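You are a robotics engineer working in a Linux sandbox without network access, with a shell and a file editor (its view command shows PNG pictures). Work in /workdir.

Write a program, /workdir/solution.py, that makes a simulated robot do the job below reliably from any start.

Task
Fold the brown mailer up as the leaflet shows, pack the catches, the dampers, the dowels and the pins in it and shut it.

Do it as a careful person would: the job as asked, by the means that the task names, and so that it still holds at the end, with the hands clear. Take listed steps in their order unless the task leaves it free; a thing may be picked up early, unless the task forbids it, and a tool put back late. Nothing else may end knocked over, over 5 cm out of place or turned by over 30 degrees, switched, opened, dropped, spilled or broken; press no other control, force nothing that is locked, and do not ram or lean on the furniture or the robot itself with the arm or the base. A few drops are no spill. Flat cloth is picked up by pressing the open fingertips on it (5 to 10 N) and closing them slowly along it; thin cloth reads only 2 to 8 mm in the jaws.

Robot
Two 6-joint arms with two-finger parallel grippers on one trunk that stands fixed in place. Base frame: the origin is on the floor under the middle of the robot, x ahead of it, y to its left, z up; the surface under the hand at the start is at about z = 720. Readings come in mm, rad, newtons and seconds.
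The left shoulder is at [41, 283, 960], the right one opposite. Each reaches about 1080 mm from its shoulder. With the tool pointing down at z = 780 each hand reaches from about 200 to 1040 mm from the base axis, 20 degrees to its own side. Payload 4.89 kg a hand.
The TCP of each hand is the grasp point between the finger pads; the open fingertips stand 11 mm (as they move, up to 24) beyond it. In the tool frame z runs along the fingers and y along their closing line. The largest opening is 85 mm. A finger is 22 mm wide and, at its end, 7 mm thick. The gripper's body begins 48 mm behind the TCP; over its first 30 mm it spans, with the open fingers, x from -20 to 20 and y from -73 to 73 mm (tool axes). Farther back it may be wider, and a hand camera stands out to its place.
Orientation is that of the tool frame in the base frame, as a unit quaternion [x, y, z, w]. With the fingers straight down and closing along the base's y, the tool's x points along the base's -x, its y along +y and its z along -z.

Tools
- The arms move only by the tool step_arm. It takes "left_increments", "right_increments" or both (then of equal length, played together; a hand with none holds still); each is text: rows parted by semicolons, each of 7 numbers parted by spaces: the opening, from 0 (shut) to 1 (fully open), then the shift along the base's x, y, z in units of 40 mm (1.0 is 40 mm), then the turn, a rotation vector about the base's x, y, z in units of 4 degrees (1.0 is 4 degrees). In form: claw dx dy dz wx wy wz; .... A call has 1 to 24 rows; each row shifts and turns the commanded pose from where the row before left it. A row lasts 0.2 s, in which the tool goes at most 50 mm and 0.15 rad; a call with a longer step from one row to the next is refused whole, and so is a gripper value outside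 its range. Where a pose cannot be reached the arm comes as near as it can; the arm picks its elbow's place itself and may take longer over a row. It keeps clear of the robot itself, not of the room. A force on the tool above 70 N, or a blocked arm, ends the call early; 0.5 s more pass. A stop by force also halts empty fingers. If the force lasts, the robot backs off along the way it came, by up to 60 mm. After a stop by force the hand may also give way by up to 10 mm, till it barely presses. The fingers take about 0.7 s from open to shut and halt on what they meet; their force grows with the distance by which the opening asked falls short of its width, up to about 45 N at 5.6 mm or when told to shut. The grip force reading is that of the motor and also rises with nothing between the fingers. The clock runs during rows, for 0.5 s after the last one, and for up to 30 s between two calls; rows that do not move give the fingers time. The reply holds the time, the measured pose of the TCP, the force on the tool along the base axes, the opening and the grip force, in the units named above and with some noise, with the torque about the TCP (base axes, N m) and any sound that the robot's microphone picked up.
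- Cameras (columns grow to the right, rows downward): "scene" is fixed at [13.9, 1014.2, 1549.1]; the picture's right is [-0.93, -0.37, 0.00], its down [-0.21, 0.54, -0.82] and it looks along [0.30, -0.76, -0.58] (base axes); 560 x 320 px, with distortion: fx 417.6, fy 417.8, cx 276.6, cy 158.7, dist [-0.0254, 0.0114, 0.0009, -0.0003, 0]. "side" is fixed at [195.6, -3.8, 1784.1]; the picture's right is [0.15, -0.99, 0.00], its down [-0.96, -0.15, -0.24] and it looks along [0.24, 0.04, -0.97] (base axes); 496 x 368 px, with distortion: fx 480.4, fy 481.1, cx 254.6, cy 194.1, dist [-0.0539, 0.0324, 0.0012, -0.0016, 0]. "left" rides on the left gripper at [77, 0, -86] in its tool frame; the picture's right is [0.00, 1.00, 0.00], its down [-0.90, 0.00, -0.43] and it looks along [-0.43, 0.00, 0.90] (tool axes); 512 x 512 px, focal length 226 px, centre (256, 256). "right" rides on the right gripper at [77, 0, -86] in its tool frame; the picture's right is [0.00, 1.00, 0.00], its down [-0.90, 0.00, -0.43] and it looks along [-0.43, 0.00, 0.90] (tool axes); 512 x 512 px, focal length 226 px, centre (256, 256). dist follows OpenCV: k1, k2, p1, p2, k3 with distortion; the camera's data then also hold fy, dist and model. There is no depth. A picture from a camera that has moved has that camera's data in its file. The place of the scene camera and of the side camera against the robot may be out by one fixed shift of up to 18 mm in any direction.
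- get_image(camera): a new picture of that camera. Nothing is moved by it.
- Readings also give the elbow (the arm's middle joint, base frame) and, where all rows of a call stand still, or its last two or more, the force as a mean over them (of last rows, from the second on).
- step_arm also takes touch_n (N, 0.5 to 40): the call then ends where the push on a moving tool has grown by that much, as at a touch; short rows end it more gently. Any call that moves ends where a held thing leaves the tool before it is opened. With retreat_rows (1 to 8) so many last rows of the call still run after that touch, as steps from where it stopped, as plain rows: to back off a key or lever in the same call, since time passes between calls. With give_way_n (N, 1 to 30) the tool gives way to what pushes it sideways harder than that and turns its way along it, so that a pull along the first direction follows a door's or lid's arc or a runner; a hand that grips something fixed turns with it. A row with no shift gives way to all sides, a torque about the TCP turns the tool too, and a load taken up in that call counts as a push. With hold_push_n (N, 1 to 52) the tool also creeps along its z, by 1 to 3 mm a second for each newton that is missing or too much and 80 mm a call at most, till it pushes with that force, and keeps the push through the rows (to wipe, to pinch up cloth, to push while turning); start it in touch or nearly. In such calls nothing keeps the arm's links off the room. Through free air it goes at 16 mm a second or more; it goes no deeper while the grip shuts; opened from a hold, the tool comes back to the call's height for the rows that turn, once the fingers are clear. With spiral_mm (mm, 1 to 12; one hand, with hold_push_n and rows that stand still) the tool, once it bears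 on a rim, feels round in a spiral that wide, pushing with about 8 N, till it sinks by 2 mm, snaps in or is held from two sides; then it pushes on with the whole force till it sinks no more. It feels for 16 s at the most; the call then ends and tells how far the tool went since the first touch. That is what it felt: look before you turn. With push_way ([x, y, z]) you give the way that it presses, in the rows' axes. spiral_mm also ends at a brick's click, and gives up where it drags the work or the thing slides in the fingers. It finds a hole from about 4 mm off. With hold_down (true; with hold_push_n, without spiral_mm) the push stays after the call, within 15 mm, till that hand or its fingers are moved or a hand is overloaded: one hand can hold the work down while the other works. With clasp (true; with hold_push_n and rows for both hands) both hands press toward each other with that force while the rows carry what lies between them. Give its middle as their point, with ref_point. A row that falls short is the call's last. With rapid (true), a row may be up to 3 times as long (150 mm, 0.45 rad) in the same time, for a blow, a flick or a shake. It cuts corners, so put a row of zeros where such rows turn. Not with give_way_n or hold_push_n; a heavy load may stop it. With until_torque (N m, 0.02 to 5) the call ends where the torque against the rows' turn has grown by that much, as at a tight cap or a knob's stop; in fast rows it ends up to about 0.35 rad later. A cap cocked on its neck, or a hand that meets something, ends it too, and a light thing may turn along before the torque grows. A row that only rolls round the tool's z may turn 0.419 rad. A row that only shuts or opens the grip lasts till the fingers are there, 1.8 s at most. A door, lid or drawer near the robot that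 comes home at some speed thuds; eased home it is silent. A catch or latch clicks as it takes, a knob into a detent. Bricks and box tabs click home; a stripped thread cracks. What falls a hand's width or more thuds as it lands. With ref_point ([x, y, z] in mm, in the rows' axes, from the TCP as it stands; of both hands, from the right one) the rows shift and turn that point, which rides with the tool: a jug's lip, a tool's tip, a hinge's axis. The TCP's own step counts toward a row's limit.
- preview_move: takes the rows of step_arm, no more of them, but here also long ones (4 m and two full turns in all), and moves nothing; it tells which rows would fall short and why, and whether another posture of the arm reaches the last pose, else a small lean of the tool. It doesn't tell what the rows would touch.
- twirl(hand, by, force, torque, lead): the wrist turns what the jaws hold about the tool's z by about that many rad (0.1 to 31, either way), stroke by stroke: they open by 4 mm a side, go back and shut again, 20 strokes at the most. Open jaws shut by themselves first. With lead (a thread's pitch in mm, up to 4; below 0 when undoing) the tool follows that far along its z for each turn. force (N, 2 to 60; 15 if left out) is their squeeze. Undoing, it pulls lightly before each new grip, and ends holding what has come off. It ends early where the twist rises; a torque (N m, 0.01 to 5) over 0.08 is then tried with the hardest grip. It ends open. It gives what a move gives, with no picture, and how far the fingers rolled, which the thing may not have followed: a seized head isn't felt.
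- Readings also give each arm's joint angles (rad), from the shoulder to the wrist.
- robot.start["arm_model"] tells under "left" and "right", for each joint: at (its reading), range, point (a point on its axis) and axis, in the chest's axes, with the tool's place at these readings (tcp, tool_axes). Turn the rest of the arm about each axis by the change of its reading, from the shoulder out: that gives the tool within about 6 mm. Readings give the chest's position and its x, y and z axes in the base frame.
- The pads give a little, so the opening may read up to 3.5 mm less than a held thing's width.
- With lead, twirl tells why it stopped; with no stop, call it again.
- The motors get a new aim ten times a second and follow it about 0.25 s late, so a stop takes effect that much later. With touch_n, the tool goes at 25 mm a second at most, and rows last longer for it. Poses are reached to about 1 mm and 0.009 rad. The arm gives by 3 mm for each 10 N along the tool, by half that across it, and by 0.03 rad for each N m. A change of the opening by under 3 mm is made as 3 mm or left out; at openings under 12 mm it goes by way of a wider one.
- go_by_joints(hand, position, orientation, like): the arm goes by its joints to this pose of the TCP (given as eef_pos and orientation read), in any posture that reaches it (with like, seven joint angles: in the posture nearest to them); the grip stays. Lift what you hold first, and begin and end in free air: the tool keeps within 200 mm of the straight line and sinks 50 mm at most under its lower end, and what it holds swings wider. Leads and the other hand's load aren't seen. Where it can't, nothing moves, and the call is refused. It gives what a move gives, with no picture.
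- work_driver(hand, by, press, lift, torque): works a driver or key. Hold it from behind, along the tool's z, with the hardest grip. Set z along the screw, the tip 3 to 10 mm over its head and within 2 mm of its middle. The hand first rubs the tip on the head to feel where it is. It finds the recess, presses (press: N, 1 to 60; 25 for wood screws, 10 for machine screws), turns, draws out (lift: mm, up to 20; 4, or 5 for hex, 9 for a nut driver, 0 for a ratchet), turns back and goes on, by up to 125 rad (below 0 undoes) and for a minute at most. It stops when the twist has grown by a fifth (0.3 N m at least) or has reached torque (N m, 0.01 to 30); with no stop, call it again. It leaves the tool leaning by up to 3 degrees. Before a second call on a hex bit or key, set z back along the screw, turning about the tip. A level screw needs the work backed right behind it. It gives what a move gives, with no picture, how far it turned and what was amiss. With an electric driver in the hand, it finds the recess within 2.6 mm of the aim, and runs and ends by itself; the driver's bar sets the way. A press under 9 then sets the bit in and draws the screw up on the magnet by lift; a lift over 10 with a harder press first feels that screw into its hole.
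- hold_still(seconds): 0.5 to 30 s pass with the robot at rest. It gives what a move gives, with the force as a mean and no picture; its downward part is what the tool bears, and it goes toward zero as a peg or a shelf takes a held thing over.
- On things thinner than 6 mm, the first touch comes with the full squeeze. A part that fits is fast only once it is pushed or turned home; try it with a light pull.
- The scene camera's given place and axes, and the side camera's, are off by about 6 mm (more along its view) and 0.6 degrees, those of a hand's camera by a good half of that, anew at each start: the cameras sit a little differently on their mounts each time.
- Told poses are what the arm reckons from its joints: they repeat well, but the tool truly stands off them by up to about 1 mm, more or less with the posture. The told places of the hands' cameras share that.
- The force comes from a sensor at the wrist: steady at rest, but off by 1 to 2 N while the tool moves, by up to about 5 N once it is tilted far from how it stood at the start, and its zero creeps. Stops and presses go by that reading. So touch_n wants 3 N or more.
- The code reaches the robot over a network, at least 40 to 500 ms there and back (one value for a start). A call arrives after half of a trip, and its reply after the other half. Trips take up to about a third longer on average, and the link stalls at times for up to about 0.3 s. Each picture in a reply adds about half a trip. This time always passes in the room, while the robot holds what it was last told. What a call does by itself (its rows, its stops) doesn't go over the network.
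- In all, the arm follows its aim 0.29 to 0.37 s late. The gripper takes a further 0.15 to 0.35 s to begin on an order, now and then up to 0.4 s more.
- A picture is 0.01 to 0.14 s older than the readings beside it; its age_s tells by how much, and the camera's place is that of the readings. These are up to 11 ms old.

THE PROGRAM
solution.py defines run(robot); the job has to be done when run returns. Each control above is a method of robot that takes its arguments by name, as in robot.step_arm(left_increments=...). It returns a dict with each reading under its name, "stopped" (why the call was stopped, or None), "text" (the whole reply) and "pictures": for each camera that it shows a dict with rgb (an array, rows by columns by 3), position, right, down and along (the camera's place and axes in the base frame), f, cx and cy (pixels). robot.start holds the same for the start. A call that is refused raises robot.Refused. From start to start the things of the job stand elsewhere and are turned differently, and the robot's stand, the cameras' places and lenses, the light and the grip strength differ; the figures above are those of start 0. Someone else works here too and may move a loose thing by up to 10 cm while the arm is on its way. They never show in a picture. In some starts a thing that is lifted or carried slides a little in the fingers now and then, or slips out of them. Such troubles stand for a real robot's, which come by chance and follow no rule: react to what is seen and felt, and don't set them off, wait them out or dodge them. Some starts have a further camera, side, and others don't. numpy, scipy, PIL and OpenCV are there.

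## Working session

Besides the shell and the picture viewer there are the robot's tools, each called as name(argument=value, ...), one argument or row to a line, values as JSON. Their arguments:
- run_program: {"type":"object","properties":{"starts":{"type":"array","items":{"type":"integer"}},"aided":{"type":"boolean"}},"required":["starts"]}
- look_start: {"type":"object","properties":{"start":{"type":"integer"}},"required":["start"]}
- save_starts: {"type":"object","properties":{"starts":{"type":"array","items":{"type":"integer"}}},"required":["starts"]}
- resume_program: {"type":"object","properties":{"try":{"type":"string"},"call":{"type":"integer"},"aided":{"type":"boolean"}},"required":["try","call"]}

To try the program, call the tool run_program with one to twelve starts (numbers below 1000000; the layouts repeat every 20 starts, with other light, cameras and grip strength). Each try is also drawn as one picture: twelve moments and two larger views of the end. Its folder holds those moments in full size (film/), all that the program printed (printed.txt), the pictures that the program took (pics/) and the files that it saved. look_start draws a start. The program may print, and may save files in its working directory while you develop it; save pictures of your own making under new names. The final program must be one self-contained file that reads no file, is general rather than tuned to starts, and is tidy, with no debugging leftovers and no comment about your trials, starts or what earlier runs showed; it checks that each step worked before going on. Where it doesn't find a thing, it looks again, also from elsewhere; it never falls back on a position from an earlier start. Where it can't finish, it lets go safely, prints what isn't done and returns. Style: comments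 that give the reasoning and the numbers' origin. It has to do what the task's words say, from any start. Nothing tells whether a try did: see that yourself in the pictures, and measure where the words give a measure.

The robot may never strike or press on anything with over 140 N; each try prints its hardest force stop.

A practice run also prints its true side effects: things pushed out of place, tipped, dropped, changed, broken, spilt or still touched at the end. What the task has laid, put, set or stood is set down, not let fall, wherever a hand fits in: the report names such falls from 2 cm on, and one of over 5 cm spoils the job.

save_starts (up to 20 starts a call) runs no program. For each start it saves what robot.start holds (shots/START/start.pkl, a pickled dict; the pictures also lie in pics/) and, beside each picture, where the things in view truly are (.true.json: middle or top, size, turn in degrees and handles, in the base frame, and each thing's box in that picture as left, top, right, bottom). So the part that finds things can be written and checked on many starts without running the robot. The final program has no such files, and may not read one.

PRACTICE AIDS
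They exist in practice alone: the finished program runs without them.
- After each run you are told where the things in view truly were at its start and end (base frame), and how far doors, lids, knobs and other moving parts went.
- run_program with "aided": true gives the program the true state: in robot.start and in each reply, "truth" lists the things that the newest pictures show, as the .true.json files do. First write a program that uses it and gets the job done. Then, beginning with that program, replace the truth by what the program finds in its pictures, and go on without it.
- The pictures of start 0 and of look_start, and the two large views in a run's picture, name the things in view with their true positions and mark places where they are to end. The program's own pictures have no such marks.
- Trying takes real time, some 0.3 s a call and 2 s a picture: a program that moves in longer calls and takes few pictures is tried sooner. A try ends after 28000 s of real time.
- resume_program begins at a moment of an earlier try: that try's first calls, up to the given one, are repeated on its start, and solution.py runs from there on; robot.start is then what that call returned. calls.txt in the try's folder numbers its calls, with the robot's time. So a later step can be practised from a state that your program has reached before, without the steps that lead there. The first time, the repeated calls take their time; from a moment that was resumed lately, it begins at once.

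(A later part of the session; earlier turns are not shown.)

View /tmp/v.png

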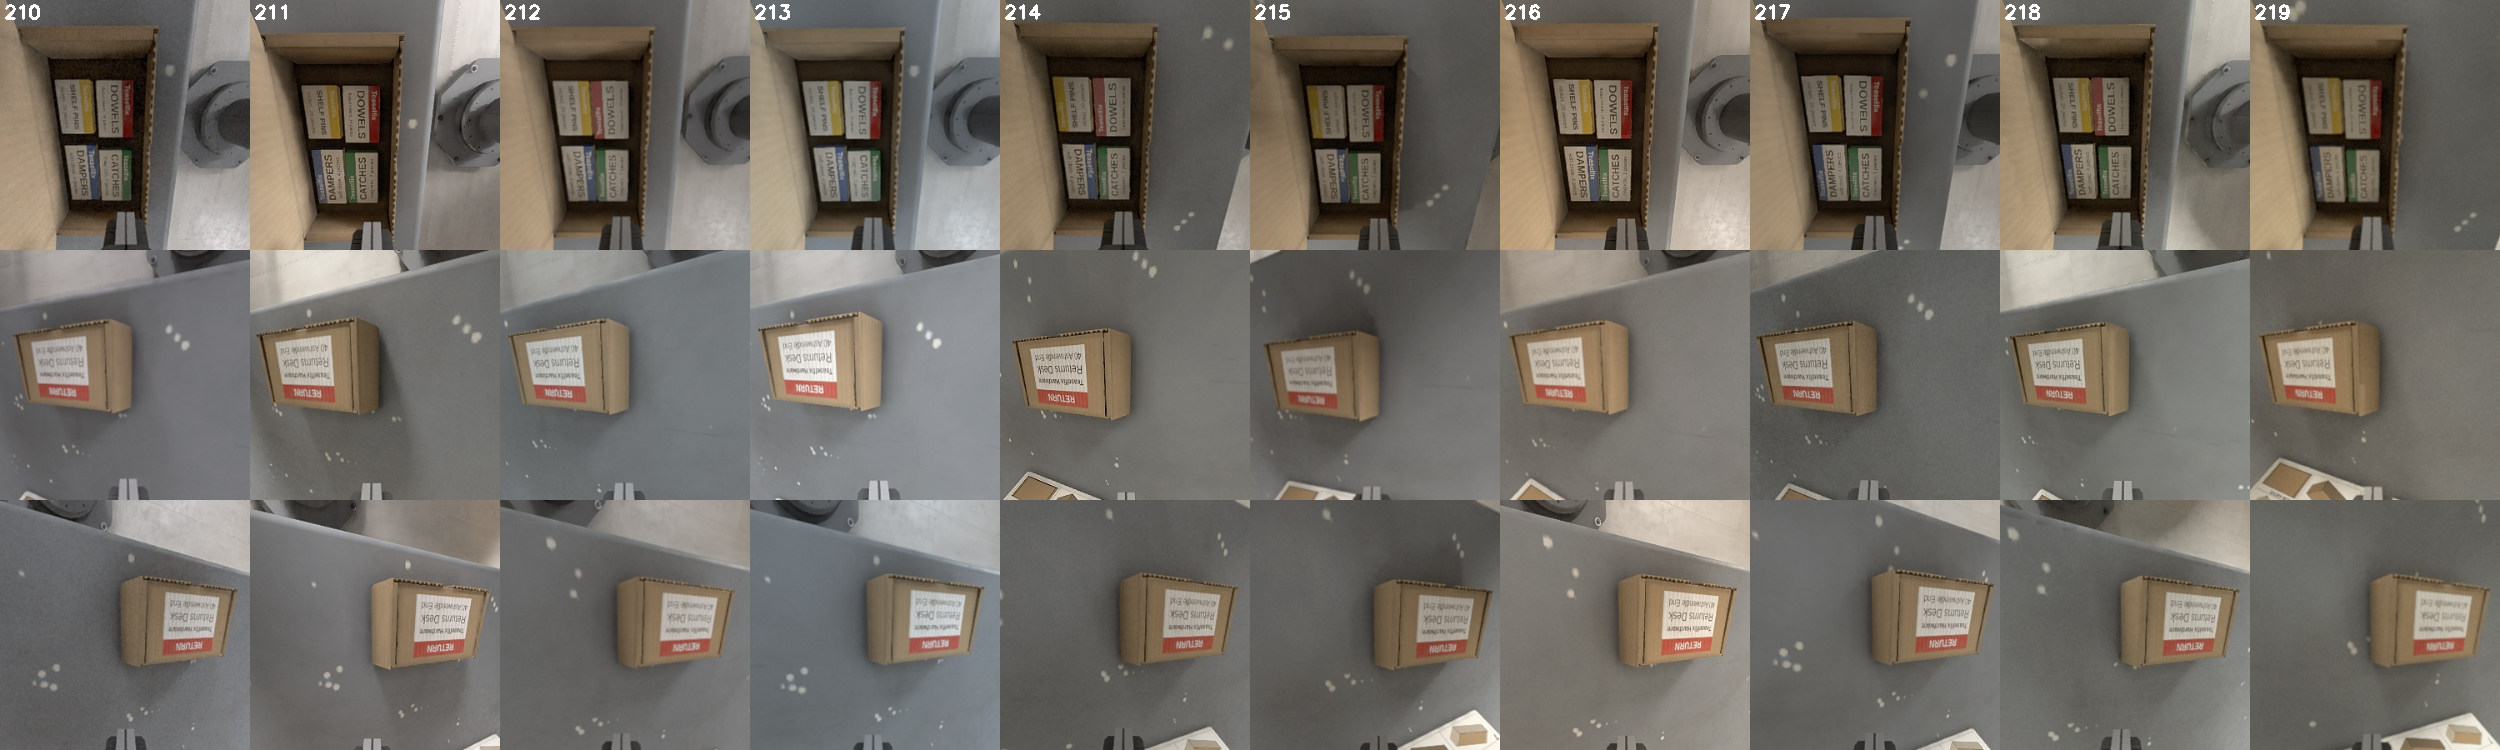

